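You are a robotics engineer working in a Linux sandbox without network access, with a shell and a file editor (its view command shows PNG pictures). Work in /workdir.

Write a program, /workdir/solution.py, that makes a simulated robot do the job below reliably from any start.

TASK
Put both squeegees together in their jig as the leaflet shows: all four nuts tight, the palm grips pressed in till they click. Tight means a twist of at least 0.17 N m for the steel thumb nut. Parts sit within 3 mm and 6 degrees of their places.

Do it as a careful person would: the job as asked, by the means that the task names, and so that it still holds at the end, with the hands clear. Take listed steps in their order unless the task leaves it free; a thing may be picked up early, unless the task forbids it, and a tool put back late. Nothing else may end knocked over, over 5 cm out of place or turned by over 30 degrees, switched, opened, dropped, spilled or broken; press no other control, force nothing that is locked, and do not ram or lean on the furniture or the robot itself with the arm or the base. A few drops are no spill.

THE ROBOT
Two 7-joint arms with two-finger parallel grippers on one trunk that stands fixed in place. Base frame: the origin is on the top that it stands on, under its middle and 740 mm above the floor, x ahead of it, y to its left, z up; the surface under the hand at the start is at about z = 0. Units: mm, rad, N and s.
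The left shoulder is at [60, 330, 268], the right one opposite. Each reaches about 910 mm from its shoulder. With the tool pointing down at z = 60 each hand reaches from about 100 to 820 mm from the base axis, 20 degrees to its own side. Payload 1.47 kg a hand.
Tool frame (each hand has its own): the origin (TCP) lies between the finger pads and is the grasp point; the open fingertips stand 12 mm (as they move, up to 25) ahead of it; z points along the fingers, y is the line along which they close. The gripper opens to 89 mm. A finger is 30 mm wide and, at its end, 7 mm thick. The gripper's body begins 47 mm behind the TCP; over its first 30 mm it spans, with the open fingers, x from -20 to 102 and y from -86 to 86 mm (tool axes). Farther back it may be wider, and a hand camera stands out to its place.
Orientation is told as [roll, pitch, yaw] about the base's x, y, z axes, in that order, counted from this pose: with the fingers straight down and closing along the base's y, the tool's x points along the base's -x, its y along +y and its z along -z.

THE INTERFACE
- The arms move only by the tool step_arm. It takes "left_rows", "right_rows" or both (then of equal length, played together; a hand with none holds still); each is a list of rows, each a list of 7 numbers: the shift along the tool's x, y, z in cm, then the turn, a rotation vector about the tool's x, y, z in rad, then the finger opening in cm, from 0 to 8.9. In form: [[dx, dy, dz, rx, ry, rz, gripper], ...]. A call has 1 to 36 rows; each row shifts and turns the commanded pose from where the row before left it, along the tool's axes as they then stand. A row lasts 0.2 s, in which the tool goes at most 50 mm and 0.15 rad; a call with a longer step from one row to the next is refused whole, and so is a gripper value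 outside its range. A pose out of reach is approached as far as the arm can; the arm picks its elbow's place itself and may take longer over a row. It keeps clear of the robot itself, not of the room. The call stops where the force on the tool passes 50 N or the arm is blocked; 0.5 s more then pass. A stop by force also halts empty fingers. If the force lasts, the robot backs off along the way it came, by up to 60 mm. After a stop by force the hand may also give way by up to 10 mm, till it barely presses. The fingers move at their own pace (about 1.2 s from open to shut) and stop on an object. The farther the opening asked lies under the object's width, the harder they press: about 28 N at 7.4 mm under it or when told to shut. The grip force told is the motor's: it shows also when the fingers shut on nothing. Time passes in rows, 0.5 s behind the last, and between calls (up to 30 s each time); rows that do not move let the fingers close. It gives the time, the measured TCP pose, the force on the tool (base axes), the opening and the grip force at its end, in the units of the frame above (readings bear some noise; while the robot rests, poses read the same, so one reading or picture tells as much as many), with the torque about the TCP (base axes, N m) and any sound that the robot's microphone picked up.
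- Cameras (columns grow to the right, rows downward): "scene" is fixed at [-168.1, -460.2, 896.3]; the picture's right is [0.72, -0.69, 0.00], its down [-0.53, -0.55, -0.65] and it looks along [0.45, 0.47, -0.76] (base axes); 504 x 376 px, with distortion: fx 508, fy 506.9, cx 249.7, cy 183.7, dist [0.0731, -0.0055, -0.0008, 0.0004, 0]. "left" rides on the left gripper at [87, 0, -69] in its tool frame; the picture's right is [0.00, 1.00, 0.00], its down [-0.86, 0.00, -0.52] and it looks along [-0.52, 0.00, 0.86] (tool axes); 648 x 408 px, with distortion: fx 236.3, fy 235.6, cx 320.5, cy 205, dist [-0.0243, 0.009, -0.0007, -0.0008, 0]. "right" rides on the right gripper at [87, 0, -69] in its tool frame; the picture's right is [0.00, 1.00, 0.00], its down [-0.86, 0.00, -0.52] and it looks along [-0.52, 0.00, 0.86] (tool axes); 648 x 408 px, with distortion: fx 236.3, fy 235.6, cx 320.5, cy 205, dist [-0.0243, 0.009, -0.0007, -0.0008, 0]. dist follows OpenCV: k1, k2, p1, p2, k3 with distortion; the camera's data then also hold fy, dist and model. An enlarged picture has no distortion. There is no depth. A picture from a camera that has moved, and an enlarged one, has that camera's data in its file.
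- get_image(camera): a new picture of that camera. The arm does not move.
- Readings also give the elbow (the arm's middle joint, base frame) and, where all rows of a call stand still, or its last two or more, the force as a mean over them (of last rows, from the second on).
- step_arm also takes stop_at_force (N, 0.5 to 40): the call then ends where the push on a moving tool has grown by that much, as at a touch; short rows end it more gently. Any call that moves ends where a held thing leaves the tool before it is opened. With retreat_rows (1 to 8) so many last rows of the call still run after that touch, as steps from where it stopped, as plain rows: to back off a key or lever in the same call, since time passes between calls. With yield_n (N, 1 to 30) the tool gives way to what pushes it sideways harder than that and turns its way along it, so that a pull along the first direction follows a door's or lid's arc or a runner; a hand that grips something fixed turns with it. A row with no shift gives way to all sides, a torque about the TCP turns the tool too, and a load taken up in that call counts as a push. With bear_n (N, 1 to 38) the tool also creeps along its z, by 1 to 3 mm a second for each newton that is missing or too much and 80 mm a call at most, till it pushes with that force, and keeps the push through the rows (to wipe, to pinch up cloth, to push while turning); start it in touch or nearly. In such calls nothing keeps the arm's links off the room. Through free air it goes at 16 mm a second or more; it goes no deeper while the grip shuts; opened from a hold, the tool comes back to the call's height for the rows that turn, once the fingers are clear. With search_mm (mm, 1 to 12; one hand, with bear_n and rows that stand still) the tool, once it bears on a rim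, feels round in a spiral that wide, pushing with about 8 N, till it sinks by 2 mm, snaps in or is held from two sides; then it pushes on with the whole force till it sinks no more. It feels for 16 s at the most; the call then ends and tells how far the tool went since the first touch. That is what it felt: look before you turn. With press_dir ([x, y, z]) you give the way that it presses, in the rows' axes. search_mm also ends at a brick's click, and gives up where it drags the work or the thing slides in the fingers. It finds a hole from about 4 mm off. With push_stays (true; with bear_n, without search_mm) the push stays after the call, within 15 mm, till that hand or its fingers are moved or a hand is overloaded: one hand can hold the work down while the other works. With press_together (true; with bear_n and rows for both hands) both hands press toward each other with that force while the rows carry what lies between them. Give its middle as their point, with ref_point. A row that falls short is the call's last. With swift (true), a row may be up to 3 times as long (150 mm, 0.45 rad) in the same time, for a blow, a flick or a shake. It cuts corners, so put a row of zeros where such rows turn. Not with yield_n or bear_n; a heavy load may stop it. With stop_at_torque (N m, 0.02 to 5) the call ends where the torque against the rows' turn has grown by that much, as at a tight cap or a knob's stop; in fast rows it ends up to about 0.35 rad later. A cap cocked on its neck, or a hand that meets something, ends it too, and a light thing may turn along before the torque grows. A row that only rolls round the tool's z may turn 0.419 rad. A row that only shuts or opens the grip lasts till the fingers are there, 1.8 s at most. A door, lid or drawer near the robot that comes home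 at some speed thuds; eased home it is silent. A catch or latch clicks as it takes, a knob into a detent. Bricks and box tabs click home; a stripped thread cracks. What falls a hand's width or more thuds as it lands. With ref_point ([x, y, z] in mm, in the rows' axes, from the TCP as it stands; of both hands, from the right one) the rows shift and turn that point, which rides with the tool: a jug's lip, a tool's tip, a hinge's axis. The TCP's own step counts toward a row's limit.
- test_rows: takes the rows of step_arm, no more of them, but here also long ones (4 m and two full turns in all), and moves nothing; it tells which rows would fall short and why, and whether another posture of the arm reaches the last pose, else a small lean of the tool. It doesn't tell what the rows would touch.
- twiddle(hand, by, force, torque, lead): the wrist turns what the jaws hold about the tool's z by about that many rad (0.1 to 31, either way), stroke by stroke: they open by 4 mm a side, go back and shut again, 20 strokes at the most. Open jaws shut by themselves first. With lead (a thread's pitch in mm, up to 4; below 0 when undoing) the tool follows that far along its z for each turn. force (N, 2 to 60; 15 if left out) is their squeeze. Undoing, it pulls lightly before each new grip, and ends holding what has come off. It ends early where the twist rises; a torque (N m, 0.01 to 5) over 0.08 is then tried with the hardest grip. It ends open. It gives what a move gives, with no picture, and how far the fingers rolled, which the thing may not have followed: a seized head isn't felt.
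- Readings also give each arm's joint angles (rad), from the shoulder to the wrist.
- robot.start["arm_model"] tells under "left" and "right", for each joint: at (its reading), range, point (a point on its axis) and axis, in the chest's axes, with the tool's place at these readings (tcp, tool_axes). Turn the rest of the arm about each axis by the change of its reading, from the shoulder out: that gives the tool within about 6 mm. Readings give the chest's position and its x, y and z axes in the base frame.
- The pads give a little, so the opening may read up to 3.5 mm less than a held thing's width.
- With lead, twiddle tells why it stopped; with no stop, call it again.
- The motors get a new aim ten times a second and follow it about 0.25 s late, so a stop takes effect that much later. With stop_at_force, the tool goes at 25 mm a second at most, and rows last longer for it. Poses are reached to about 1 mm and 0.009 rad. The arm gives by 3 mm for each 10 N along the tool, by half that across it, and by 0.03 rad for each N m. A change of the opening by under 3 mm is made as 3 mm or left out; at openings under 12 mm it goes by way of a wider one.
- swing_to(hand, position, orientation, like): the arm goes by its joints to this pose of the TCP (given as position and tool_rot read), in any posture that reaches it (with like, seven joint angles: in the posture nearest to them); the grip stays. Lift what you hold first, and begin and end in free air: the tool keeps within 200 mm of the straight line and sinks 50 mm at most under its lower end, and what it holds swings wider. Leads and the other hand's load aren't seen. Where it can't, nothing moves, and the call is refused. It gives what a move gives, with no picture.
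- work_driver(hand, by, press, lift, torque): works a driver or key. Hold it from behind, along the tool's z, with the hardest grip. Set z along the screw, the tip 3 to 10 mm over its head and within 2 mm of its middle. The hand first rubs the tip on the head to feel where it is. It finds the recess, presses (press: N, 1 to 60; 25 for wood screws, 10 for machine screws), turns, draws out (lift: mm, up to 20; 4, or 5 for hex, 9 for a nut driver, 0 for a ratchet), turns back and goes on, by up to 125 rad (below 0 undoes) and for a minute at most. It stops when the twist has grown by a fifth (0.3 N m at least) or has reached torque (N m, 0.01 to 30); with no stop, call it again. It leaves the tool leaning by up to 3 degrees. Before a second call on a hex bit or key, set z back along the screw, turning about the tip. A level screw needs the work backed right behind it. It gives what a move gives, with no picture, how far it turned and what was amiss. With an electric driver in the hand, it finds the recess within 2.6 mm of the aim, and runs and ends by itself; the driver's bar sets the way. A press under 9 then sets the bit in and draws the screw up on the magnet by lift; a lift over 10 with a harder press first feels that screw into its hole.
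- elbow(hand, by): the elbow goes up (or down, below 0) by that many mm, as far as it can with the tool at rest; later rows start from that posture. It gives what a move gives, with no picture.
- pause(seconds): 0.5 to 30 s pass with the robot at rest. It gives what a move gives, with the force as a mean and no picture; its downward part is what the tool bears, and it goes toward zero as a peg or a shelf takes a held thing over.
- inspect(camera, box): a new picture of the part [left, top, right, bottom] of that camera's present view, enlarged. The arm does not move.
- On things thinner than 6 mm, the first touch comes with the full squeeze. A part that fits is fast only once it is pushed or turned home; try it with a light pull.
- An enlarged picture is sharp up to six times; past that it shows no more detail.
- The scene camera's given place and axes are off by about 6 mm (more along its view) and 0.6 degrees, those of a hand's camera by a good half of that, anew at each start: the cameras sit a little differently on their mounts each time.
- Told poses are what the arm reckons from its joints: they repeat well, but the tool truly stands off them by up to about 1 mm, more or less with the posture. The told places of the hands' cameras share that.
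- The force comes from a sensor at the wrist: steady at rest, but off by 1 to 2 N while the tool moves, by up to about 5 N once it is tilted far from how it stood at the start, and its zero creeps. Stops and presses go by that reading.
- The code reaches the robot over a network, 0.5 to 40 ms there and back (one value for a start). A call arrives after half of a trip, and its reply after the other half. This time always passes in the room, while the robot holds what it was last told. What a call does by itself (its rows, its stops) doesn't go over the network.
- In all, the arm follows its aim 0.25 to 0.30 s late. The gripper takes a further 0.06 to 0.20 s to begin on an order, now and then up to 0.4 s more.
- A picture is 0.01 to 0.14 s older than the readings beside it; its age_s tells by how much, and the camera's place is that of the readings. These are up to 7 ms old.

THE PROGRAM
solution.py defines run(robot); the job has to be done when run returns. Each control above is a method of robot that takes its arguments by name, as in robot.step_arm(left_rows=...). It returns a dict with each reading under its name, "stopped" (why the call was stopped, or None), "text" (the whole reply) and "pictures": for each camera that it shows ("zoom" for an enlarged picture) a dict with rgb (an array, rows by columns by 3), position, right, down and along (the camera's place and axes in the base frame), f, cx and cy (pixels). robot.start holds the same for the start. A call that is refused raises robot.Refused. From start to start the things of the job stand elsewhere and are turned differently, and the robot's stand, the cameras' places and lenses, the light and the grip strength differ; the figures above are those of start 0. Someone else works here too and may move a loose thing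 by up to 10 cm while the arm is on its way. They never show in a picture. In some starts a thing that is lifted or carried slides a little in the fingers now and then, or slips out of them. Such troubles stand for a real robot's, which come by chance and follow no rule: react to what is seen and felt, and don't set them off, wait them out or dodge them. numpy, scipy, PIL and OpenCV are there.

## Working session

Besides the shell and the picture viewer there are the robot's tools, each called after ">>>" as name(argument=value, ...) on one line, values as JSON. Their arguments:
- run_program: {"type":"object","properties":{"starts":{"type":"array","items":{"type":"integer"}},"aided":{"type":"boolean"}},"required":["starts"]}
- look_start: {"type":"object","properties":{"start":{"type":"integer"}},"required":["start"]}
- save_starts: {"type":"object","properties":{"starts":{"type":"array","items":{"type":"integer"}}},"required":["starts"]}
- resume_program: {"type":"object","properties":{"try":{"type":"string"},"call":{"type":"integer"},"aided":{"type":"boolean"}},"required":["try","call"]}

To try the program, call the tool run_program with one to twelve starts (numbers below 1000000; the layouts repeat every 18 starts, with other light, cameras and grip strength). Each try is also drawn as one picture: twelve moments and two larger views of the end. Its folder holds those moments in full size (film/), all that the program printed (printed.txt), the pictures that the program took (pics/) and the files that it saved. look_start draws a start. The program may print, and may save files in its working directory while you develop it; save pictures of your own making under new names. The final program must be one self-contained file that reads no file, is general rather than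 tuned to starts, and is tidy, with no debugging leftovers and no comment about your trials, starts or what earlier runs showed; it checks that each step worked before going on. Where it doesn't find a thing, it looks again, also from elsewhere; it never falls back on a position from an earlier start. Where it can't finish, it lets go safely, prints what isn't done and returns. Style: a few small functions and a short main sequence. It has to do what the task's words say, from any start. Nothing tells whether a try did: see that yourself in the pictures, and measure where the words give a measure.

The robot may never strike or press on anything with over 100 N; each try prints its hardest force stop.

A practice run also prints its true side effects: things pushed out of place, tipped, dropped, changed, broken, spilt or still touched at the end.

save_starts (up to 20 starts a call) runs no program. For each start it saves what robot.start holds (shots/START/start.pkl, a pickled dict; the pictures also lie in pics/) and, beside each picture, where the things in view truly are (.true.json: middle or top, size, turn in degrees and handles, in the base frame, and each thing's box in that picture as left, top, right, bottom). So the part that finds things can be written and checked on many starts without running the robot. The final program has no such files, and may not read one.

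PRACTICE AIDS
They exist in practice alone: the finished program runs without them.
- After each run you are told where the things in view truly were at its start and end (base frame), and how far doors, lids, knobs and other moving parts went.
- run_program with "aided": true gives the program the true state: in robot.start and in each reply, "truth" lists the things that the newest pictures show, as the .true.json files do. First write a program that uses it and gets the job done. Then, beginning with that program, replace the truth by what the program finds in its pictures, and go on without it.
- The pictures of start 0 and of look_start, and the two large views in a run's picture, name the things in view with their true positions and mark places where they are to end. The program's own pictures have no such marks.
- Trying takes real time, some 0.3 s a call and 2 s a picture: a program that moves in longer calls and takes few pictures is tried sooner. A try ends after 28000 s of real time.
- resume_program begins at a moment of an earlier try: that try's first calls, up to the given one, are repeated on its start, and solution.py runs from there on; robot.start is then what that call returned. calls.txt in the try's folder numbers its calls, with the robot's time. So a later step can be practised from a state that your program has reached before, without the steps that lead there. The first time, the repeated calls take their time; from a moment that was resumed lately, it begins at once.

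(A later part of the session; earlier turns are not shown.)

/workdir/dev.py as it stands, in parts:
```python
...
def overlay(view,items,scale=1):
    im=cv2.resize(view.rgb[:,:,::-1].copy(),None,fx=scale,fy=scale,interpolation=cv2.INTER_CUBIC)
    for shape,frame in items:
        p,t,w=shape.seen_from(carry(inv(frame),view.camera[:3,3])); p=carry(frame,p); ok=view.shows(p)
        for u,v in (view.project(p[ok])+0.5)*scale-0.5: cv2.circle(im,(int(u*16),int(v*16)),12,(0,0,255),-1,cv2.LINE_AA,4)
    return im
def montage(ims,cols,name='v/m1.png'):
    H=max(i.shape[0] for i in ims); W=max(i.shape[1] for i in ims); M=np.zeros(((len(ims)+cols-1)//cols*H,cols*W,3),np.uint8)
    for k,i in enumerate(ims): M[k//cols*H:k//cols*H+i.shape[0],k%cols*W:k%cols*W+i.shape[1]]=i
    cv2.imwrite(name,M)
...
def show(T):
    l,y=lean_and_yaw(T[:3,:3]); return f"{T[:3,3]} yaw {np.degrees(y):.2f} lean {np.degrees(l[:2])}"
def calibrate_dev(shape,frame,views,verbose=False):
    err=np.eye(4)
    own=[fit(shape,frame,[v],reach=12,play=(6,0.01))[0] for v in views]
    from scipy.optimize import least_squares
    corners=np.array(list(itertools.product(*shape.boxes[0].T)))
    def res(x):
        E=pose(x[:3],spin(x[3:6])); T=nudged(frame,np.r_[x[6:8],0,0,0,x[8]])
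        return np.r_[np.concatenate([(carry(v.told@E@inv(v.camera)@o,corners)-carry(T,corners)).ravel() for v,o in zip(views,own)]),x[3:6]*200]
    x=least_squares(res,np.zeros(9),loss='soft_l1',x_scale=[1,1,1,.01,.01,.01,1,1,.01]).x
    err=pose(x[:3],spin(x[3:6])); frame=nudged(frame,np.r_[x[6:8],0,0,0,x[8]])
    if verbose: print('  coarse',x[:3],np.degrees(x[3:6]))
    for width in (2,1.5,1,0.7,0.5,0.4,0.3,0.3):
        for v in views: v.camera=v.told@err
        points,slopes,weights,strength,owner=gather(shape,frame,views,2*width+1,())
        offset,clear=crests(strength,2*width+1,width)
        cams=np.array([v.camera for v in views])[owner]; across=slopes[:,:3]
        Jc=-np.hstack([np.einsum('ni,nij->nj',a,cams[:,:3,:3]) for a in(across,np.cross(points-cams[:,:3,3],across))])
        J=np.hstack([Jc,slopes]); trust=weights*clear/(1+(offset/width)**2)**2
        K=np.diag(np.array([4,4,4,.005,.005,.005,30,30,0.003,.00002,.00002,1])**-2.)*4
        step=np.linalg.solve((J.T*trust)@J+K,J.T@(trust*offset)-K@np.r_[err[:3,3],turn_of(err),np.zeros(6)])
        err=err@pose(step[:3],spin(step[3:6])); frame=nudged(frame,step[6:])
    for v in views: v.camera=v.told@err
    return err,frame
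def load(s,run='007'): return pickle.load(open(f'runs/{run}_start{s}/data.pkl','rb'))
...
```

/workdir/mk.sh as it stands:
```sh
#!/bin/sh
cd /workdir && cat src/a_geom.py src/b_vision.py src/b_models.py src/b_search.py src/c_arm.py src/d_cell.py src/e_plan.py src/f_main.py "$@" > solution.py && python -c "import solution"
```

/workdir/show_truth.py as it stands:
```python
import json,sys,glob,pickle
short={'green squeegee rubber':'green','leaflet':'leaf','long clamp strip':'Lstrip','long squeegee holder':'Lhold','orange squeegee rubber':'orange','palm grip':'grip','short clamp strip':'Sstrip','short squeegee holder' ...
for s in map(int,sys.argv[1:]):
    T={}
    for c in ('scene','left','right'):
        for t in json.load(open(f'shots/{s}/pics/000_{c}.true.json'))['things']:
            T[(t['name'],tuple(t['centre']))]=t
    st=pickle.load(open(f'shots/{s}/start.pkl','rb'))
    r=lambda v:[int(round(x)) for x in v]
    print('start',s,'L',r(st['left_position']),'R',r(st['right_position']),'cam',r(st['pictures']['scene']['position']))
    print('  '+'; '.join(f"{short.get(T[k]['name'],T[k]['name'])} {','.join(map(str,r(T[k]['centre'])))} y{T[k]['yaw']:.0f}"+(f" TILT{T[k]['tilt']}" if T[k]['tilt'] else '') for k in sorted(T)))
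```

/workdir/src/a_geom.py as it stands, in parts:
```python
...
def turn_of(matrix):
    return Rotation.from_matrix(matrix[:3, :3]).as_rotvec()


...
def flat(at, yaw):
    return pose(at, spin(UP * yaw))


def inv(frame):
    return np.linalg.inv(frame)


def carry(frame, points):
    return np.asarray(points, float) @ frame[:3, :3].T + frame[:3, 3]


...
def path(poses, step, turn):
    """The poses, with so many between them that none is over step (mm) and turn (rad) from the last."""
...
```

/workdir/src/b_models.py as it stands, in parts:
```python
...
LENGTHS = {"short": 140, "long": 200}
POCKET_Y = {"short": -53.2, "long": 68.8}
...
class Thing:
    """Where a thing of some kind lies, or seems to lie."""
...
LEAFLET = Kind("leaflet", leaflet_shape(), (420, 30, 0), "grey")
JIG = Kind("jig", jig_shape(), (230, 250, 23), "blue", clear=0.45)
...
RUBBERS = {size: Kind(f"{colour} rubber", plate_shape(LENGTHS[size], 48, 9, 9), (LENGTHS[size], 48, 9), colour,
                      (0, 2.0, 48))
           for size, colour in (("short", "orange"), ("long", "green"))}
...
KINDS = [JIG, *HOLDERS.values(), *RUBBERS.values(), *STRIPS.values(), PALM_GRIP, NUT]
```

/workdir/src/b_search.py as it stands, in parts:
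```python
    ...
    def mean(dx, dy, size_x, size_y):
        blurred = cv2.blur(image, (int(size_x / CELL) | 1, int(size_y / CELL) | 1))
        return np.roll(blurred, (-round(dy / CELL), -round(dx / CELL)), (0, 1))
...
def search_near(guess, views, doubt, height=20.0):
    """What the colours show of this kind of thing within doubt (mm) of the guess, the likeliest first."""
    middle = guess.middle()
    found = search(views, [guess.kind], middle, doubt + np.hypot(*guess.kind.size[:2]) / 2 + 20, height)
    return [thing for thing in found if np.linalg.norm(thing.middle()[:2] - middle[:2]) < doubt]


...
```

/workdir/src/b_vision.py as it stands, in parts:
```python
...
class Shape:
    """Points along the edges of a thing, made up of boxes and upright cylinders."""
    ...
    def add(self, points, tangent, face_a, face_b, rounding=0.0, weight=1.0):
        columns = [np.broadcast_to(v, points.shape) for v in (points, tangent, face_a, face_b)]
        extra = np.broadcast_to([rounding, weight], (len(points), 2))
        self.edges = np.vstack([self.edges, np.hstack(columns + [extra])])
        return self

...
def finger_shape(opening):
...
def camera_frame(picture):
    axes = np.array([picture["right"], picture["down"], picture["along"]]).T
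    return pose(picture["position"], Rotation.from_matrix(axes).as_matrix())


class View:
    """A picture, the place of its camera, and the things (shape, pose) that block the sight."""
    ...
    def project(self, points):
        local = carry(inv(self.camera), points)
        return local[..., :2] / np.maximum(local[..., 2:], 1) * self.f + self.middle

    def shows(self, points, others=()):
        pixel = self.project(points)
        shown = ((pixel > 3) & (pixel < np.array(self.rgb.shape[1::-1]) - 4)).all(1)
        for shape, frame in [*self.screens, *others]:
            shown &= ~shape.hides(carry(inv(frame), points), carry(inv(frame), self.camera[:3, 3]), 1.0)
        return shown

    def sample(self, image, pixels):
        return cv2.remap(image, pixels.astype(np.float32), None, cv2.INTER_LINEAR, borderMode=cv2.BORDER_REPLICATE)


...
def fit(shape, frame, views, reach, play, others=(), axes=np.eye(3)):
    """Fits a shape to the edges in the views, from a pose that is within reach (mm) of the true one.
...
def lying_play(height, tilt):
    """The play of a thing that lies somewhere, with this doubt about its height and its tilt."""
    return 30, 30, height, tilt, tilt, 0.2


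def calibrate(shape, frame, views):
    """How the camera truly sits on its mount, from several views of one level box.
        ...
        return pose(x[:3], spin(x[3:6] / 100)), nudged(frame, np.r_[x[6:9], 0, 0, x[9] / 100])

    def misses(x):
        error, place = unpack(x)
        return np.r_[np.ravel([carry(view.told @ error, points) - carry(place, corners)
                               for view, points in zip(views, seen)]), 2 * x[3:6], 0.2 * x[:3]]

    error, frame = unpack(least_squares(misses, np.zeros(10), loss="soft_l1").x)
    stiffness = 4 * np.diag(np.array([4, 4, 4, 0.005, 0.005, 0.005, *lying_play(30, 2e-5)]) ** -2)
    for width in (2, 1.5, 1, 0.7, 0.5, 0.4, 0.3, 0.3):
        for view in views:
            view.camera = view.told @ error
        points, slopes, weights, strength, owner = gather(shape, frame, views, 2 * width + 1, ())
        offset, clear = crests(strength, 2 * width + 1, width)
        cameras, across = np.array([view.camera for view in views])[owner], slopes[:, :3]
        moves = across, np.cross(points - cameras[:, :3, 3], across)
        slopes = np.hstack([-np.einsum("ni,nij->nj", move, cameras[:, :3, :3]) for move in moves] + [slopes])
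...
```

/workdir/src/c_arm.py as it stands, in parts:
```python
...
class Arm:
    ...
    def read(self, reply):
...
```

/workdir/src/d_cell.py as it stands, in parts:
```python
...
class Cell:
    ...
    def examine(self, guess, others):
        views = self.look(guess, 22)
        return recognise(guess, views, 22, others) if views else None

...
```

```bash
cd /workdir && ls runs/015_start17 | head -80; cat runs/015_start17/printed.txt | tail -20; tail -3 runs/015_start17/log.txt
```

```text
calls.txt
film
film.png
first.pkl
log.txt
o0109_examine.jpg
o0116_examine.jpg
o0132_held.jpg
o0135_held.jpg
o0135_sight.jpg
o0138_held.jpg
o0149_check.jpg
o0156_examine.jpg
o0169_pick.jpg
o0175_examine.jpg
o0185_pick.jpg
o0191_examine.jpg
o0207_held.jpg
o0210_held.jpg
o0210_sight.jpg
o0213_held.jpg
o0224_check.jpg
o0229_examine.jpg
o0242_held.jpg
o0245_held.jpg
o0245_sight.jpg
o0248_held.jpg
o0265_check.jpg
o0272_examine.jpg
o0286_held.jpg
o0291_held.jpg
o0291_sight.jpg
o0294_held.jpg
o0313_check.jpg
o0318_examine.jpg
o0331_held.jpg
o0334_held.jpg
o0334_sight.jpg
o0337_held.jpg
o0354_check.jpg
o0361_examine.jpg
o0376_held.jpg
o0379_held.jpg
o0379_sight.jpg
o0382_held.jpg
o0402_check.jpg
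o0407_examine.jpg
o0430_examine.jpg
o0440_pick.jpg
o0446_examine.jpg
o0461_held.jpg
o0464_held.jpg
o0464_sight.jpg
o0467_held.jpg
o0489_check.jpg
o0496_examine.jpg
o0512_held.jpg
o0515_held.jpg
o0515_sight.jpg
o0518_held.jpg
o0536_check.jpg
o0543_examine.jpg
o0559_held.jpg
o0562_held.jpg
o0562_sight.jpg
o0565_held.jpg
o0586_check.jpg
o0591_examine.jpg
o0607_held.jpg
o0610_held.jpg
o0610_sight.jpg
o0613_held.jpg
o0629_check.jpg
o0636_examine.jpg
o0649_held.jpg
o0652_held.jpg
o0652_sight.jpg
o0655_held.jpg
o0673_check.jpg
o0684_examine.jpg
the short holder slipped out of the fingers: trying again
the short holder slipped out of the fingers: trying again
something is in the way of the fingers at the thumb nut: trying again
Both squeegees are put together.
[720 1708s]    pressed dz -1.5 z 80.8
[727 1715s]   check True [-0.6  0.2 -0.5] tilt 0.0 sc 0.65 | true d[1.2 0.  0.6] y0.0 tilt0
[729 1720s] END {'step_arm': 403, 'test_rows': 172, 'inspect': 138, 'twiddle': 16} real 3039s
```

```bash
cd /workdir && for s in 17 14 12 2; do grep -m1 "examine jig" runs/015_start$s/log.txt; ls runs/015_start$s/o*examine.jpg | head -1; done; python - <<'E'
import cv2,glob,numpy as np
I=[cv2.imread(sorted(glob.glob(f'runs/015_start{s}/o*examine.jpg'))[0]) for s in (17,14,12)]
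cv2.imwrite('v/m1.png',np.vstack([cv2.resize(i,(1280,400)) for i in I]))
E
```

```text
[109 155s] examine jig [290. -26.  18.] 0.78 right -> [290.9 -24.8  -0. ] y0.6 sc 0.68 | true d[ 0.9  0.2 -0.5] y0.0 tilt0
runs/015_start17/o0109_examine.jpg
[172 250s] examine jig [368. -20.  18.] 0.73 right -> [385.5 -20.2  -1.3] y90.1 sc 0.62 | true d[15.5 -0.2 -1.8] y-90.0 tilt0
runs/015_start14/o0172_examine.jpg
[111 158s] examine jig [310. 324.  18.] 0.67 left -> [337.  329.3  -1. ] y90.3 sc 0.62 | true d[17.  -0.7 -1.5] y-90.0 tilt0
runs/015_start12/o0111_examine.jpg
[109 155s] examine jig [ 368. -120.   18.] 0.73 right -> [ 369.4 -120.    -0.9] y-90.0 sc 0.65 | true d[-0.6 -0.  -1.4] y-90.0 tilt0
runs/015_start2/o0109_examine.jpg
```

View /workdir/v/m1.png

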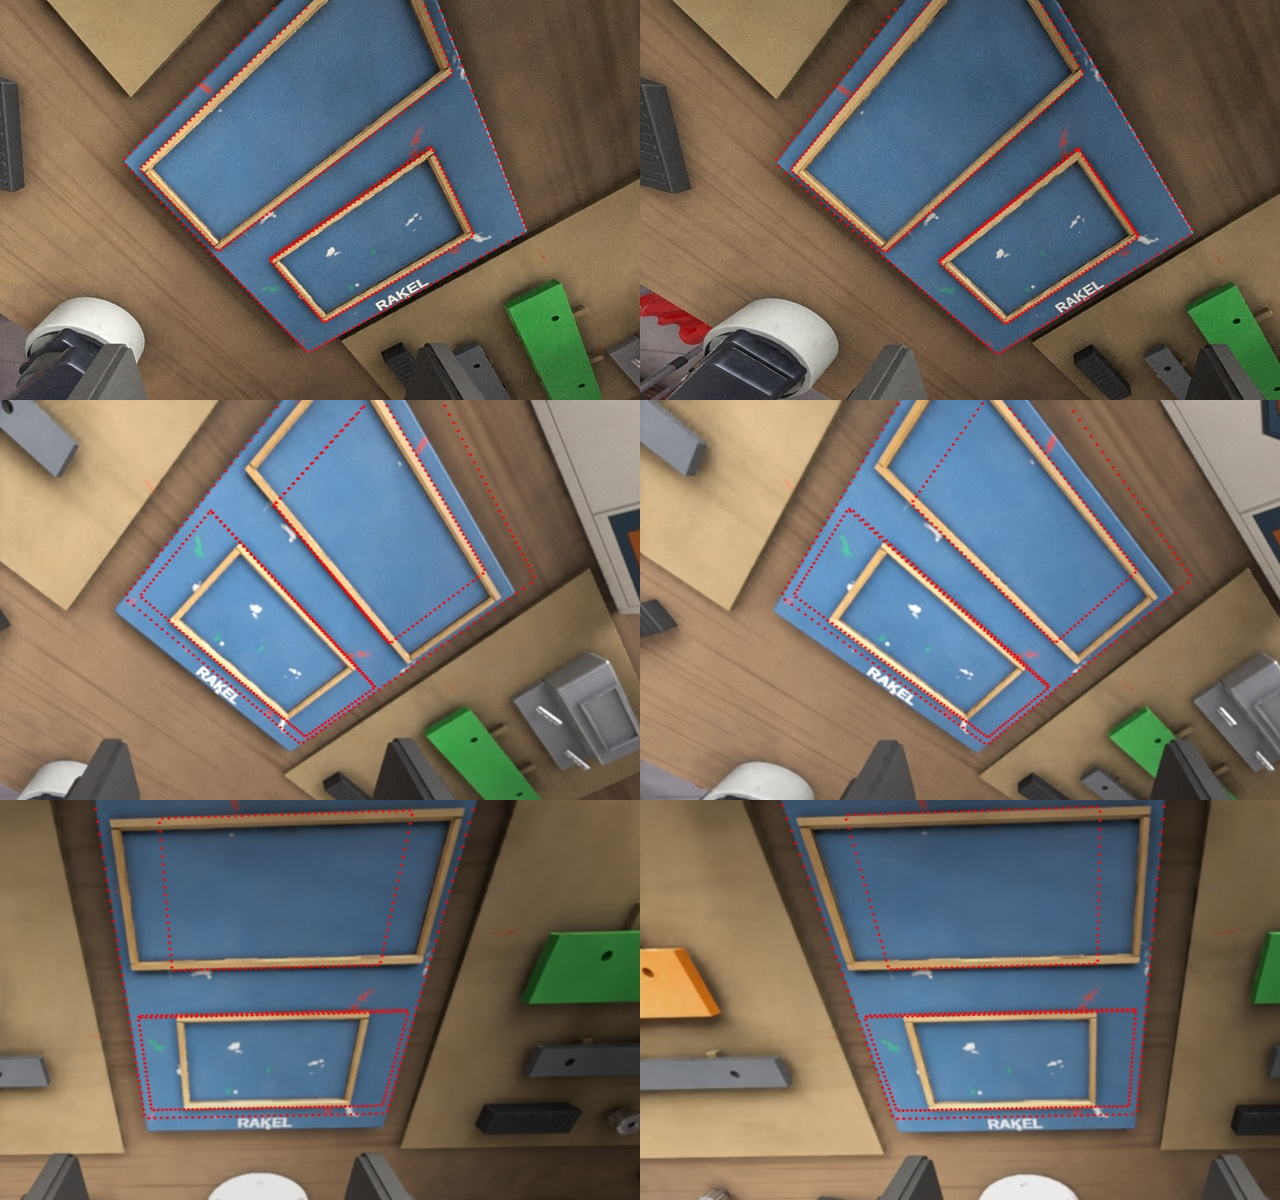

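```bash
cd /workdir && sed -n 100,112p runs/015_start14/calls.txt | cut -c1-200; ls runs/015_start14/pics | sed -n 60,80p; cat runs/015_start14/pics/$(ls runs/015_start14/pics | grep json | sed -n 40p) | head -c 900; ls runs/015_start14/state*; du -sh runs; df -h /workdir | tail -1
```

```text
100 150.2 s test_rows
101 154.2 s step_arm
102 154.2 s test_rows
103 159.7 s step_arm
104 159.7 s inspect
105 159.8 s test_rows
106 162.9 s step_arm
107 162.9 s inspect
108 162.9 s test_rows
109 166.5 s step_arm
110 166.5 s inspect
111 166.5 s test_rows
112 169.7 s step_arm
126_zoom.png
129_zoom.json
129_zoom.png
133_zoom.json
133_zoom.png
136_zoom.json
136_zoom.png
139_zoom.json
139_zoom.png
145_zoom.json
145_zoom.png
148_zoom.json
148_zoom.png
152_zoom.json
152_zoom.png
155_zoom.json
155_zoom.png
158_zoom.json
158_zoom.png
161_zoom.json
161_zoom.png
{"position": [301.5, -231.1, 200.8], "right": [0.7233, 0.6905, -0.0038], "down": [0.464, -0.482, 0.7433], "along": [0.5114, -0.5394, -0.669], "f": 383.3, "cx": 265.3, "cy": 338.7, "age_s": 0.024}runs/015_start14/state0167.pkl
runs/015_start14/state0172.pkl
runs/015_start14/state0199.pkl
runs/015_start14/state0281.pkl
runs/015_start14/state0356.pkl
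runs/015_start14/state0438.pkl
runs/015_start14/state0485.pkl
runs/015_start14/state0579.pkl
runs/015_start14/state0650.pkl
774M	runs
/dev/vda        252G  2.2G   79G   3% /
```

```bash
cd /workdir && cat > hv.py <<'E'
from dev import *
import json,os,re
def zooms(run):
    calls=[int(l.split()[0]) for l in open(f'runs/{run}/calls.txt') if l.split()[-1]=='inspect']
    files=sorted(glob.glob(f'runs/{run}/pics/*zoom.json'),key=lambda f:int(os.path.basename(f).split('_')[0]))
    return dict(zip(calls[::-1],files[::-1]))
def state(run,call):
    fs=sorted(glob.glob(f'runs/{run}/state*.pkl')); f=([f for f in fs if int(f[-8:-4])<=call] or fs)[-1]
    return pickle.load(open(f,'rb'))
def views_at(run,call,side,n=2,width=None):
    Z=zooms(run); a=state(run,call)['arms'][side=='right']; out=[]
    for c in sorted(c for c in Z if c<=call)[-n:]:
        p=json.load(open(Z[c])); p['rgb']=cv2.imread(Z[c][:-4]+'png')[:,:,::-1].copy()
        tool=camera_frame(p)@inv(a['told_mount'])
        out.append(View(p,a['mount_error'],tool,[(finger_shape(width or max(a['opening'],0)),tool)]))
    return out
ALL=KINDS+[LEAFLET]
def things(rows): return [Thing(ALL[k],f,s) for k,f,s in rows]
E
python - <<'E'
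from hv import *
ims=[]
for run,call,side,T in (('015_start17',109,'right',flat([290,-25,0],0)),('015_start2',109,'right',flat([370,-120,0],-np.pi/2)),('015_start14',172,'right',flat([370,-20,0],-np.pi/2)),('015_start12',111,'left',flat([320,330,0],-np.pi/2))):
    V=views_at(run,call,side); T,sc=fit(JIG.shape,T,V,5,lying_play(4,0.01)); print(run,show(T),sc)
    # edge offsets of inner top edges
    for size,y in POCKET_Y.items():
        x=LENGTHS[size]/2
        for name,a,b in (('+y',(-x,y+37.5),(x,y+37.5)),('-y',(-x,y-37.5),(x,y-37.5)),('+x',(x,y-35),(x,y+35)),('-x',(-x,y-35),(-x,y+35))):
            out=np.array({'+y':(0,1),'-y':(0,-1),'+x':(1,0),'-x':(-1,0)}[name]); ts=np.linspace(0.1,0.9,30); offs=np.arange(-4,11,0.25); res=[]
            for v in V:
                P=np.array([[[*(np.add(a,t*np.subtract(b,a))+o*out),23] for o in offs] for t in ts]); W=carry(T,P)
                ok=v.shows(W[:,0])&v.shows(W[:,-1])
                if ok.sum()<5: continue
                c=v.sample(v.rgb.astype(np.float32),v.project(W))[ok].mean(0); warm=c[:,0]-c[:,2]; g=np.gradient(warm)
                eye=carry(inv(T),v.camera[:3,3])[:2]-np.add(a,b)/2
                res.append(f"{offs[g.argmax()]:.1f}..{offs[g.argmin()]:.1f} (eye {eye@out:.0f})")
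            print('  ',size,name,res)
    ims.append(overlay(V[0],[(JIG.shape,T)],1))
montage(ims,2)
E
```

```text
015_start17 [290.94 -24.94  -0.  ] yaw 0.57 lean [-0.31 -0.14] 0.6829323106470848
   short +y ['1.2..7.2 (eye 105)', '0.5..6.0 (eye 43)']
   short -y ['-2.5..5.5 (eye -180)', '-1.0..6.0 (eye -118)']
   short +x ['-0.2..5.8 (eye -62)', '0.5..6.0 (eye 17)']
   short -x ['-1.0..6.2 (eye -78)', '-2.2..6.2 (eye -157)']
   long +y ['0.8..6.5 (eye -17)', '-0.8..5.8 (eye -79)']
   long -y ['-0.8..5.2 (eye -58)', '0.5..5.8 (eye 4)']
   long +x ['-0.8..6.0 (eye -92)', '0.5..6.0 (eye -13)']
   long -x ['-1.5..6.0 (eye -108)', '-2.8..6.2 (eye -187)']
015_start2 [ 369.32 -120.02   -0.88] yaw -90.02 lean [0.03 0.08] 0.6492453745562509
   short +y ['0.8..6.8 (eye 53)', '0.8..7.5 (eye 109)']
   short -y ['-2.2..6.0 (eye -128)', '-3.2..6.2 (eye -184)']
   short +x ['-1.5..6.0 (eye -156)', '-0.8..5.8 (eye -73)']
   short -x ['0.5..6.0 (eye 16)', '-0.5..6.0 (eye -67)']
   long +y ['0.0..6.2 (eye -69)', '0.2..6.0 (eye -13)']
   long -y ['0.0..5.8 (eye -6)', '-0.8..6.0 (eye -62)']
   long +x ['10.8..6.2 (eye -186)', '-1.0..5.8 (eye -103)']
   long -x ['0.5..6.0 (eye -14)', '-0.8..6.2 (eye -97)']
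015_start14 [369.77 -20.2   -1.21] yaw -89.84 lean [0.06 0.28] 0.6103737138062386
   short +y ['0.8..6.5 (eye 32)', '0.5..7.0 (eye 102)']
   short -y ['-2.0..6.0 (eye -107)', '-2.5..6.5 (eye -177)']
   short +x ['-1.8..5.8 (eye -167)', '-0.8..6.0 (eye -96)']
   short -x ['0.8..6.2 (eye 27)', '-0.2..5.8 (eye -44)']
   long +y ['-0.2..6.2 (eye -90)', '0.0..5.8 (eye -20)']
   long -y ['0.0..6.0 (eye 15)', '-0.2..6.2 (eye -55)']
   long +x ['-2.2..6.0 (eye -197)', '-1.0..6.0 (eye -126)']
   long -x ['0.8..6.2 (eye -3)', '-0.5..6.0 (eye -74)']
015_start12 [321.43 329.15  -0.94] yaw -89.66 lean [-0.17  0.02] 0.61470509207465
   short +y ['1.0..7.2 (eye 88)', '0.5..6.5 (eye 84)']
   short -y ['-3.2..6.0 (eye -163)', '-2.5..6.5 (eye -159)']
   short +x ['-0.8..6.0 (eye -112)', '-0.2..5.8 (eye -11)']
   short -x ['0.0..6.0 (eye -28)', '-1.5..5.8 (eye -129)']
   long +y ['0.5..6.2 (eye -34)', '-0.2..5.8 (eye -38)']
   long -y ['-0.8..5.8 (eye -41)', '0.0..6.2 (eye -37)']
   long +x ['-1.0..6.2 (eye -142)', '0.0..5.8 (eye -41)']
   long -x ['-0.2..6.0 (eye -58)', '-2.0..6.0 (eye -159)']
```

```bash
cd /workdir && grep -h -E "calib|survey" runs/015_start{17,2,14,12}/log.txt | cut -c1-250 | head -40; python show_truth.py $(seq 0 17) 2>/dev/null | grep -o -E "^start [0-9]+|(leaf|jig|board) [-0-9,]+ y[-0-9]+" | tr '\n' ' ' | sed 's/start/\nstart/g'
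```

```text
[36 45s] survey ['[578. -20.   0.] y-89.3'] jig 0.74; short ho 0.74 0.41; long hol 0.70 0.44; orange r 0.95; green ru 0.87; short cl 0.89 0.45; long cla 0.97 0.53; palm gri 0.87 0.67 0.50; thumb nu 0.94 0.92 0.91 0.76 0.68
[56 81s] calib 6 [-1.  -1.1 -1.3]r[-0. -0.  0.] [389.7 274.8  15.7] y90.0 0.61
[76 109s] calib 6 [0.5 2.2 5.8]r[ 0.  0. -0.] [ 390.4 -315.6   15.3] y90.3 0.58
[104 141s] survey ['[576. -22.   0.] y-89.3'] jig 0.78; short ho 0.78 0.40; long hol 0.71 0.43; orange r 0.91; green ru 0.97; short cl 0.97 0.45; long cla 0.98 0.50; palm gri 0.88 0.53 0.49; thumb nu 0.96 0.90 0.89 0.87 0.75
[36 46s] survey ['[ 572. -118.    0.] y-89.3'] jig 0.68; short ho 0.90 0.41; long hol 0.68 0.41; orange r 0.77; green ru 1.00; short cl 1.00 0.74; long cla 0.90 0.39; palm gri 0.97 0.89 0.49; thumb nu 0.97 0.94 0.83 0.66 0.66
[56 82s] calib 6 [ 1.3 -1.7 -6.4]r[ 0.1 -0.  -0. ] [388.5 175.1  14.7] y90.1 0.64
[76 110s] calib 6 [ 2.   0.8 -1.1]r[0.  0.1 0. ] [ 388.4 -414.7   14.9] y89.9 0.5
[104 141s] survey ['[ 574. -122.    0.] y-89.3'] jig 0.73; short ho 0.92 0.40; long hol 0.76 0.41; orange r 0.85; green ru 1.00; short cl 0.98 0.74; long cla 0.98 0.41; palm gri 0.98 0.92 0.46; thumb nu 0.98 0.95 0.90 0.87 0.66
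[599 1022s] survey ['[ 574. -120.    0.] y-89.3'] jig ; short ho 0.37 0.36; long hol ; orange r ; green ru ; short cl 0.71 0.42; long cla 0.37 0.35; palm gri 0.95 0.87 0.38; thumb nu 0.89 0.85 0.83 0.58 0.58
[745 1408s] survey ['[ 574. -122.    0.] y-91.4'] jig ; short ho ; long hol 0.35; orange r ; green ru ; short cl 0.52 0.47; long cla 0.44 0.38; palm gri 0.96 0.94 0.42; thumb nu 0.70 0.65 0.62 0.62 0.60
[36 45s] survey ['[292. 386.   0.] y-82.9'] jig 0.56; short ho 0.77 0.42; long hol 0.57 0.41; orange r 0.60; green ru 0.93; short cl 0.95 0.48; long cla 0.65 0.45; palm gri 0.82 0.47 0.46; thumb nu 0.98 0.87 0.86 0.82 0.62
[69 95s] survey ['[318. 386.   0.] y-91.4'] jig 0.58; short ho 0.77 0.42; long hol 0.57 0.40; orange r 0.68; green ru 0.95; short cl 0.95 0.48; long cla 0.64 0.45; palm gri 0.82 0.47 0.46; thumb nu 0.97 0.87 0.86 0.82 0.63
[99 141s] survey ['[578. -20.   0.] y-91.4'] jig 0.58; short ho 0.82 0.45; long hol 0.70 0.37; orange r 0.91; green ru 0.95; short cl 0.95 0.46; long cla 0.74 0.59; palm gri 0.76 0.63 0.47; thumb nu 0.98 0.97 0.96 0.84 0.65
[119 176s] calib 6 [0.5 1.2 7.6]r[0. 0. 0.] [388.1 276.2  16.5] y90.3 0.6
[139 204s] calib 6 [-3.5  1.9 -3. ]r[-0. -0. -0.] [ 388.3 -314.7   14. ] y90.2 0.5
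[167 237s] survey ['[574. -20.   0.] y-89.3'] jig 0.73; short ho 0.82 0.41; long hol 0.72 0.38; orange r 0.90; green ru 0.95; short cl 0.95 0.44; long cla 0.92 0.40; palm gri 0.93 0.57 0.56; thumb nu 0.94 0.92 0.87 0.87 0.68
[36 44s] survey ['[536. 318.   0.] y-89.3'] jig 0.63; short ho 0.86 0.47; long hol 0.86 0.40; orange r 0.99 0.48; green ru 0.88; short cl 0.95 0.52; long cla 0.99 0.67; palm gri 0.76 0.60 0.60; thumb nu 0.97 0.97 0.96 0.90 0.70
[56 81s] calib 6 [-0.6  2.5 -0.8]r[-0.1 -0.  -0. ] [340.   34.2  14.8] y90.3 0.46
[76 108s] calib 6 [-1.9  2.8 -3.7]r[-0.  -0.1 -0. ] [339.4  34.6  13.9] y90.3 0.5
[104 141s] survey ['[532. 320.   0.] y-89.3'] jig 0.67; short ho 0.88 0.45; long hol 0.87 0.41; orange r 0.97 0.48; green ru 0.99; short cl 0.97 0.51; long cla 0.97 0.73; palm gri 0.98 0.62 0.58; thumb nu 0.98 0.97 0.96 0.96 0.68

start 0 leaf 662,-47,133 y-89 jig 370,-20,12 y-90 board 380,-315,8 y-90 board 380,275,8 y-90 
start 1 leaf 660,181,133 y-91 jig 370,180,12 y-90 board 380,-115,8 y-90 
start 2 leaf 655,-120,133 y-90 jig 370,-120,12 y-90 board 380,-415,8 y-90 board 380,175,8 y-90 
start 3 leaf 655,-120,133 y-90 jig 370,-120,12 y-90 board 372,170,8 y-91 
start 4 leaf 661,-69,133 y-91 jig 370,-70,12 y-90 board 380,-365,8 y-90 board 380,225,8 y-90 
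start 5 leaf 655,-120,133 y-90 jig 370,-120,12 y-90 board 380,175,8 y-90 
start 6 leaf 655,-20,133 y-90 jig 370,-20,12 y-90 board 368,302,8 y-88 board 380,-315,8 y-90 
start 7 leaf 605,-70,133 y-90 jig 320,-70,12 y-90 board 330,-365,8 y-90 board 330,225,8 y-90 
start 8 leaf 605,-70,133 y-90 jig 258,-74,12 y83 board 330,-365,8 y-90 board 330,225,8 y-90 
start 9 leaf 610,-72,133 y-89 jig 320,-70,12 y-90 board 330,-365,8 y-90 board 330,225,8 y-90 
start 10 leaf 655,-120,133 y-90 jig 370,-120,12 y-90 board 380,-415,8 y-90 board 380,175,8 y-90 
start 11 leaf 658,-124,133 y-91 jig 370,-120,12 y-90 board 380,-415,8 y-90 board 380,175,8 y-90 
start 12 leaf 610,323,133 y-89 jig 320,330,12 y-90 board 330,35,8 y-90 board 330,625,8 y-90 
start 13 leaf 659,-29,133 y-90 jig 370,-20,12 y-90 board 380,-315,8 y-90 board 380,275,8 y-90 
start 14 leaf 655,-20,133 y-90 jig 370,-20,12 y-90 board 380,-315,8 y-90 board 380,275,8 y-90 
start 15 leaf 608,-58,133 y-89 jig 320,-70,12 y-90 board 330,-365,8 y-90 board 330,225,8 y-90 
start 16 leaf 655,280,133 y-90 jig 370,280,12 y-90 board 380,-15,8 y-90 
start 17 leaf 655,-20,133 y-90 jig 290,-25,12 y0 board 380,-315,8 y-90 board 380,275,8 y-90 
```

```bash
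cd /workdir && cat > tc.py <<'E'
from hv import *
import dev
src=open('src/b_vision.py').read(); src=src[src.index('def calibrate'):]
for run,items in (('015_start17',((56,'left',[390,275,15]),(76,'right',[390,-315,15]))),('015_start14',((119,'left',[388,275,15]),(139,'right',[388,-315,15]))),('015_start12',((56,'left',[340,35,15]),(76,'right',[340,35,15])))):
  for call,side,at in items:
    for rp in (0.005,0.05):
        exec(src.replace('0.005, 0.005, 0.005',f'{rp},{rp},{rp}'))
        V=views_at(run,call,side,6,89)
        for v in V: v.camera=v.told
        best=None
        for k in RUBBERS.values():
            r=search_near(Thing(k,flat(at,0)),V,25)
            if r: best=r[0]
        box=Shape().box(*best.kind.shape.boxes[0])
        e,f,s=calibrate(box,best.frame,V)
        res=[]
        for v in V:
            T,sc=fit(box,f,[v],1,(3,3,3,0.001,0.001,0.02)); res.append((inv(f)@T)[:3,3])
        print(run,side,rp,e[:3,3],np.degrees(turn_of(e)),show(f),round(s,2),'resid',np.abs(res).mean(0))
E
python tc.py
```

```text
015_start17 left 0.005 [-1.   -1.1  -1.28] [-0.05 -0.    0.  ] [389.72 274.77  15.66] yaw 89.97 lean [-0. -0.] 0.61 resid [0.2  0.16 0.27]
015_start17 left 0.05 [-1.03 -1.92 -1.44] [-0.24 -0.11  0.42] [389.7  274.79  15.55] yaw 89.55 lean [-0. -0.] 0.61 resid [0.22 0.15 0.25]
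015_start17 right 0.005 [0.53 2.19 5.85] [ 0.02  0.01 -0.  ] [ 390.35 -315.6    15.29] yaw 90.30 lean [-0. -0.] 0.58 resid [0.29 0.16 0.22]
015_start17 right 0.05 [0.52 2.46 5.79] [ 0.08  0.04 -0.11] [ 390.36 -315.6    15.41] yaw 90.42 lean [-0. -0.] 0.58 resid [0.3  0.16 0.23]
015_start14 left 0.005 [0.52 1.19 7.6 ] [0.01 0.03 0.02] [388.06 276.25  16.53] yaw 90.34 lean [0. 0.] 0.6 resid [0.3  0.2  0.45]
015_start14 left 0.05 [-0.48  0.76  7.77] [-0.06  0.2   0.42] [388.04 276.17  16.28] yaw 89.99 lean [0. 0.] 0.6 resid [0.24 0.19 0.42]
015_start14 right 0.005 [-3.47  1.91 -2.98] [-0.   -0.04 -0.01] [ 388.27 -314.67   14.03] yaw 90.23 lean [-0.  0.] 0.5 resid [0.11 0.09 0.13]
015_start14 right 0.05 [-3.08  1.94 -3.02] [ 0.   -0.16  0.04] [ 388.27 -314.64   14.08] yaw 90.15 lean [-0.  0.] 0.5 resid [0.1  0.1  0.15]
015_start12 left 0.005 [-0.6   2.5  -0.77] [-0.09 -0.01 -0.01] [340.02  34.24  14.82] yaw 90.30 lean [-0.  0.] 0.46 resid [0.21 0.08 0.27]
015_start12 left 0.05 [-0.21  1.85 -1.05] [-0.27 -0.17  0.21] [340.02  34.28  14.88] yaw 90.06 lean [-0.  0.] 0.46 resid [0.16 0.09 0.27]
015_start12 right 0.005 [-1.89  2.75 -3.73] [-0.04 -0.14 -0.04] [339.38  34.65  13.9 ] yaw 90.29 lean [-0. -0.] 0.49 resid [0.26 0.14 0.25]
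015_start12 right 0.05 [-0.48  2.37 -3.61] [-0.15 -0.31 -0.85] [339.26  34.71  13.89] yaw 91.00 lean [-0. -0.] 0.49 resid [0.17 0.14 0.3 ]
```

```bash
cd /workdir && grep -E "plan|picked|in hand|sight|went since" runs/015_start17/log.txt | cut -c1-170 | head -70
```

```text
[118 168s]  plan left cost 1.1 from [574.4 316.2  38.8] y55.2 lean[0. 6.] to [268.   58.7  50. ] y-179.4 seat calls 2
[129 189s]   picked: refit [ 0.2 -0.4 -0. ]r[ 0.  0. -0.] w 44.9 hold off [ 0.7 -1.   0.3]r[-0.2  0.4 -0. ]
[132 194s]    in hand [-0.4  0.7  0. ] [ 0. -0.  0.] 0.82 
[135 196s]   sight True [ 0.  -0.4  0.3]r[-0.   0.  -0.4] sc 0.77 load sc 0.84
[141 210s]      ~ step_arm {'bear_n': 10, 'search_mm': 4} | left  the left tool went since the first touch: [-2.4, 0.6, -5.1] / stopped in row 5 (left hand): it sank and 
[158 231s]  plan right cost 0.0 from [ 505.3 -413.4   40.9] y103.1 to [291.1 -63.4  50.3] y-179.8 seat calls 2
[177 257s]  plan right cost 0.0 from [ 506.1 -414.2   40.7] y103.4 to [291.1 -63.4  50.3] y-179.8 seat calls 2
[193 278s]  plan right cost 0.0 from [ 507.1 -415.    40.9] y103.4 to [291.1 -63.4  50.3] y-179.8 seat calls 2
[204 296s]   picked: refit [ 0.4 -0.1  0. ]r[-0.   0.  -0.1] w 44.9 hold off [-0.4 -0.1  0.5]r[-0.  -0.3  0.1]
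[207 300s]    in hand [-0.5  0.1 -0.1] [ 0. -0. -0.] 0.79 
[210 303s]   sight True [-0.1  1.2  0.3]r[-0.  -0.   0.4] sc 0.8 load sc 0.83
[216 321s]      ~ step_arm {'bear_n': 10, 'search_mm': 4} | right  the right tool went since the first touch: [-0.5, -0.3, -3.5] / stopped in row 5 (right hand): it sank 
[231 335s]  plan right cost 0.0 from [ 390.4 -315.4   40.8] y90.3 to [290.6  11.5  51.7] y-179.7 seat calls 2
[239 350s]   picked: refit [-0.1 -0.2  0. ]r[ 0.  0. -0.] w 47.9 hold off [ 0.1  0.4 -0.6]r[ 0.  -0.1  0.1]
[242 354s]    in hand [-0.1 -0.5  0.1] [ 0.  -0.  -0.1] 0.89 
[245 356s]   sight True [ 0.4 -0.5  0.1]r[-0.  -0.   0.4] sc 0.78 load sc 0.88
[248 359s]    in hand [-0.3  0.1  0. ] [ 0. -0. -0.] 0.85 
[251 380s]      ~ step_arm {'bear_n': 10, 'search_mm': 4} | right  the right tool went since the first touch: [-0.2, 0.1, 0.0]
[274 412s]  plan left cost 0.0 from [389.9 274.7  41. ] y90.1 to [ 291.3 -110.    50.5] y-179.9 seat calls 2
[283 428s]   picked: refit [ 0.1 -0.2 -0. ]r[ 0.  -0.  -0.1] w 47.9 hold off [-0.3  0.5 -0.6]r[ 0.2 -0.1  0. ]
[286 432s]    in hand [-1.4 -0.7 -0.1] [-0.  0.  0.] 0.86 
[291 434s]   sight True [ 0.1 -0.5  0.1]r[-0.  -0.  -0.2] sc 0.74 load sc 0.91
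[300 449s]      ~ step_arm {'bear_n': 10, 'search_mm': 4} | left  the left tool went since the first touch: [-2.3, 2.1, -14.5] / stopped in row 5 (left hand): it sank and
[320 474s]  plan left cost 0.0 from [315.  274.6  43.3] y90.0 to [291.1  20.   62.8] y-179.3 seat calls 2
[328 488s]   picked: refit [-0.5  0.1 -0. ]r[0. 0. 0.] w 26.0 hold off [ 0.4  0.2 -0.6]r[0.1 0.1 0.1]
[331 492s]    in hand [-1.7 -0.3  1.2] [-0.   0.2  0. ] 0.85 SLID
[334 494s]   sight True [ 0.6  0.9 -0.2]r[-0.  -0.  -0.5] sc 0.82 load sc 0.87
[341 507s]      ~ step_arm {'bear_n': 10, 'search_mm': 4} | left  the left tool went since the first touch: [-2.1, 1.6, -16.0] / stopped in row 5 (left hand): it sank and
[363 536s]  plan right cost 0.0 from [ 315.2 -315.6   42.3] y-89.7 to [ 291.2 -101.5   61.6] y179.9 seat calls 2
[373 553s]   picked: refit [-0.4  0.3  0.1]r[ 0.  -0.  -0.1] w 26.0 hold off [-0.1 -0.2 -0.2]r[-0.2 -0.3 -0.2]
[379 559s]   sight True [-0.7  0.8  0.1]r[0.  0.  0.5] sc 0.77 load sc 0.84
[409 598s]  plan right cost 3.0 from [ 104.9 -425.7   35.1] y120.7 lean[14.8  8.8] to [194.4 -84.   53.7] y-89.4 lean[-17.2  -0.2] ASIDE calls 2
[420 616s]   picked: refit [-0.  -0.1 -0. ]r[ 0.  0. -0.] w 23.6 hold off [ 1.  -0.1 -0.2]r[-0.  -0.1 -0.1]
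[432 632s]  plan right cost 0 from [194.  -84.4  52. ] y-87.6 to [231.5  20.7  77.1] y-119.8 seat calls 2
[448 650s]  plan right cost 0 from [193.8 -84.5  51.4] y-167.3 to [231.5  20.7  77.1] y-119.8 seat calls 2
[458 667s]   picked: refit [ 0.4 -0.3 -0. ]r[0. 0. 0.] w 23.1 hold off [ 0.4  0.3 -0.7]r[0.1 0.1 0.2]
[461 669s]    in hand [-1.2 -0.1 -0.1] [-0. -0.  0.] 0.84 
[464 672s]   sight True [-0.9  1.7 -0.3]r[-0.  -0.   0.2] sc 0.8 load sc 0.9
[473 691s]      ~ step_arm {'bear_n': 10, 'search_mm': 4} | right  the right tool went since the first touch: [-1.7, -2.0, -4.5] / stopped in row 5 (right hand): it sank 
[498 895s]  plan left cost 0 from [256.3 373.4  42.7] y-159.8 to [ 248.7 -100.9   76.3] y120.4 seat calls 2
[509 913s]   picked: refit [ 0.1 -0.6 -0. ]r[ 0.  0. -0.] w 23.1 hold off [ 0.2  0.2 -0.7]r[-0.  -0.3  0. ]
[512 917s]    in hand [-1.8 -0.2 -0.1] [-0.  0. -0.] 0.89 SLID
[515 919s]   sight True [ 1.  -0.1  0.1]r[ 0.  -0.  -0.2] sc 0.8 load sc 0.9
[521 942s]      ~ step_arm {'bear_n': 10, 'search_mm': 4} | left  the left tool went since the first touch: [-1.2, 0.0, -5.8]
[545 1132s]  plan right cost 0 from [232.  270.3  42.8] y-104.3 to [350.6  23.   76.8] y-119.7 seat calls 2
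[556 1149s]   picked: refit [-0.3  0.2 -0. ]r[0. 0. 0.] w 23.6 hold off [-0.2 -0.1 -0.4]r[0.  0.2 0. ]
[559 1152s]    in hand [-0.3  0.4 -0. ] [ 0. -0. -0.] 0.87 
[562 1154s]   sight True [ 1.  -1.6 -0.3]r[-0.   0.  -0.1] sc 0.81 load sc 0.87
[570 1171s]      ~ step_arm {'bear_n': 10, 'search_mm': 4} | right  the right tool went since the first touch: [-1.1, 1.0, -0.3] / stopped in row 5 (right hand): it sank 
[593 1359s]  plan right cost 0 from [ 251.5 -360.4   42.1] y169.2 to [ 333.7 -100.5   76.5] y-149.7 seat calls 2
[604 1377s]   picked: refit [0.1 0.3 0. ]r[0. 0. 0.] w 23.1 hold off [ 0.4 -0.2 -1.1]r[-0.  -0.6  0.4]
[607 1380s]    in hand [-0.8  0.4 -0. ] [0. 0. 0.] 0.84 
[610 1383s]   sight True [-0.1  0.2  0.2]r[0.  0.  0.3] sc 0.8 load sc 0.9
[616 1395s]      ~ step_arm {'bear_n': 10, 'search_mm': 4} | right  the right tool went since the first touch: [-0.5, -2.6, 0.1] / stopped in row 5 (right hand): it sank 
[638 1588s]  plan left cost 0.0 from [ 250.9 -245.6   41.6] y89.9 to [291.4  61.6  73.5] y-179.8 seat calls 2
[646 1601s]   picked: refit [0.1 0.  0. ]r[ 0.  -0.   0.1] w 26.0 hold off [-0.7 -0.1 -0.6]r[-0.   0.1  0.1]
[649 1605s]    in hand [-1.4 -0.1 -0.1] [-0. -0.  0.] 0.91 
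[652 1607s]   sight True [ 0.3 -0.3  0.5]r[ 0.   0.  -0.3] sc 0.81 load sc 0.91
[658 1622s]      ~ step_arm {'bear_n': 10, 'search_mm': 4} | left  the left tool went since the first touch: [-4.7, 0.8, -3.3] / stopped in row 5 (left hand): it sank and
[686 1655s]  plan right cost 0.0 from [110.3 171.7  33.5] y-145.4 to [291.3 -59.9  73.6] y-179.4 seat calls 2
[697 1673s]   picked: refit [0.2 0.5 0. ]r[-0.  -0.  -0.2] w 26.0 hold off [-0.3  0.3  0.6]r[-0.2 -0.4  0. ]
[700 1676s]    in hand [-0.3 -0.4 -0.1] [-0. -0. -0.] 0.89 
[703 1678s]    in hand [-0.3 -0.  -0.1] [ 0. -0. -0.] 0.87 
[703 1678s]   sight True [ 0.4 -0.4  0.1]r[ 0.   0.  -0.4] sc 0.8 load sc 0.87
[712 1695s]      ~ step_arm {'bear_n': 10, 'search_mm': 4} | right  the right tool went since the first touch: [-2.1, -0.9, 0.7] / stopped in row 5 (right hand): it sank 
```

```bash
cd /workdir && python - <<'E'
from hv import *
for r in ('015_start17','015_start14','015_start12','015_start2'):
    for a in state(r,200)['arms']: print(r,a['told_mount'][:3,3],np.degrees(turn_of(a['told_mount'])))
E
```

```text
015_start17 [ 85.8   -0.03 -69.7 ] [-24.37 -24.43  87.58]
015_start17 [ 86.36  -0.1  -68.57] [-24.4  -24.41  87.5 ]
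015_start14 [ 87.3   0.6 -69.6] [-24.37 -24.35  87.53]
015_start14 [ 87.    0.6 -68.6] [-24.32 -24.35  87.5 ]
015_start12 [ 85.9  -0.6 -69.9] [-24.44 -24.47  87.42]
015_start12 [ 85.96  -0.34 -68.57] [-24.39 -24.45  87.49]
015_start2 [ 87.8    0.18 -69.6 ] [-24.33 -24.43  87.54]
015_start2 [ 87.3    0.17 -68.5 ] [-24.38 -24.41  87.53]
```

```bash
cd /workdir && python - <<'E'
from hv import *
D=load(17); print(D.keys(), D['data'][0].keys())
for s in (17,12,2):
    D=load(s)
    for side in ('left','right'):
        es=[e for e in D['data'] if e['side']==side]
        if 'tool' in es[0]:
            M=np.array([(inv(e['tool'])@camera_frame(e['pic']))[:3,3] for e in es]); R=np.degrees([turn_of(inv(e['tool'])@camera_frame(e['pic'])) for e in es])
            print(s,side,es[0]['mount'][:3,3],M.mean(0),M.std(0),R.mean(0),R.std(0))
E
cat t_collect.py | head -30
```

```text
dict_keys(['data', 'truth']) dict_keys(['tag', 'side', 'pic', 'tool', 'width', 'mount'])
17 left [ 85.8   -0.03 -69.7 ] [ 87.19   0.04 -69.63] [0.42 0.52 0.23] [-24.43 -24.37  87.51] [0.05 0.04 0.03]
17 right [ 86.36  -0.1  -68.57] [ 86.93   0.08 -68.54] [0.34 0.39 0.18] [-24.42 -24.37  87.53] [0.04 0.05 0.04]
12 left [ 85.9  -0.6 -69.9] [ 86.87   0.34 -69.68] [0.56 0.58 0.18] [-24.42 -24.35  87.51] [0.08 0.06 0.04]
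12 right [ 85.96  -0.34 -68.57] [ 86.69   0.31 -68.53] [0.37 0.33 0.14] [-24.44 -24.36  87.5 ] [0.06 0.07 0.03]
2 left [ 87.8    0.18 -69.6 ] [ 86.06   0.18 -69.87] [0.53 0.7  0.23] [-24.43 -24.36  87.54] [0.06 0.04 0.04]
2 right [ 87.3    0.17 -68.5 ] [ 86.23  -0.02 -68.44] [0.39 0.41 0.17] [-24.43 -24.35  87.55] [0.05 0.04 0.03]

import pickle
def run(robot):
    arms={s:Arm(robot,s) for s in('left','right')}
    data=[]; truth={}
    def note(r):
        for t in r.get('truth',[]): truth[(t['name'],tuple(t['centre']))]=t
    note(robot.start)
    def travel(a,T):
        w=a.way_to(T)
        if w is None: print('no way',a.side,T[:3,3]); return False
        r=a.move(*w,settle=3)
        if r['stopped']: print(r['stopped'])
        return True
    def shot(a,tag,box):
        r=robot.inspect(camera=a.side,box=[int(v) for v in box]); note(r)
        data.append(dict(tag=tag,side=a.side,pic=r['pictures']['zoom'],tool=a.tool,width=a.width,mount=a.told_mount))
    park=lambda a: tool_pose([220,a.sign*600,330],np.pi)
    for a in arms.values(): a.move(at_height(a.aim,340))
    for a in arms.values(): travel(a,park(a))
    for a in arms.values():
        for y,pitches in((570,(0,0.55)),(130,(0.55,0))):
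            for p in pitches:
                if travel(a,tool_pose([250,a.sign*y,330],np.pi,p)): shot(a,'survey',[110,0,538,270])
        rub=[t for t in truth.values() if 'rubber' in t['name']]
        t=min(rub,key=lambda t:abs(np.hypot(*(np.array(t['centre'][:2])-a.shoulder))-380)); c=np.array(t['centre'])
        az=np.arctan2(*(c[:2]-a.shoulder)[::-1])
        for rel,z in((-2.2,190),(-1.3,110),(-0.4,200),(0.4,100),(1.3,190),(2.2,120)):
            yaw=az+np.pi+rel; d=np.array([np.cos(yaw),np.sin(yaw),0])
            T=tool_pose(c*[1,1,0]+d*(87-0.26*(z+45))+UP*z,yaw)
```

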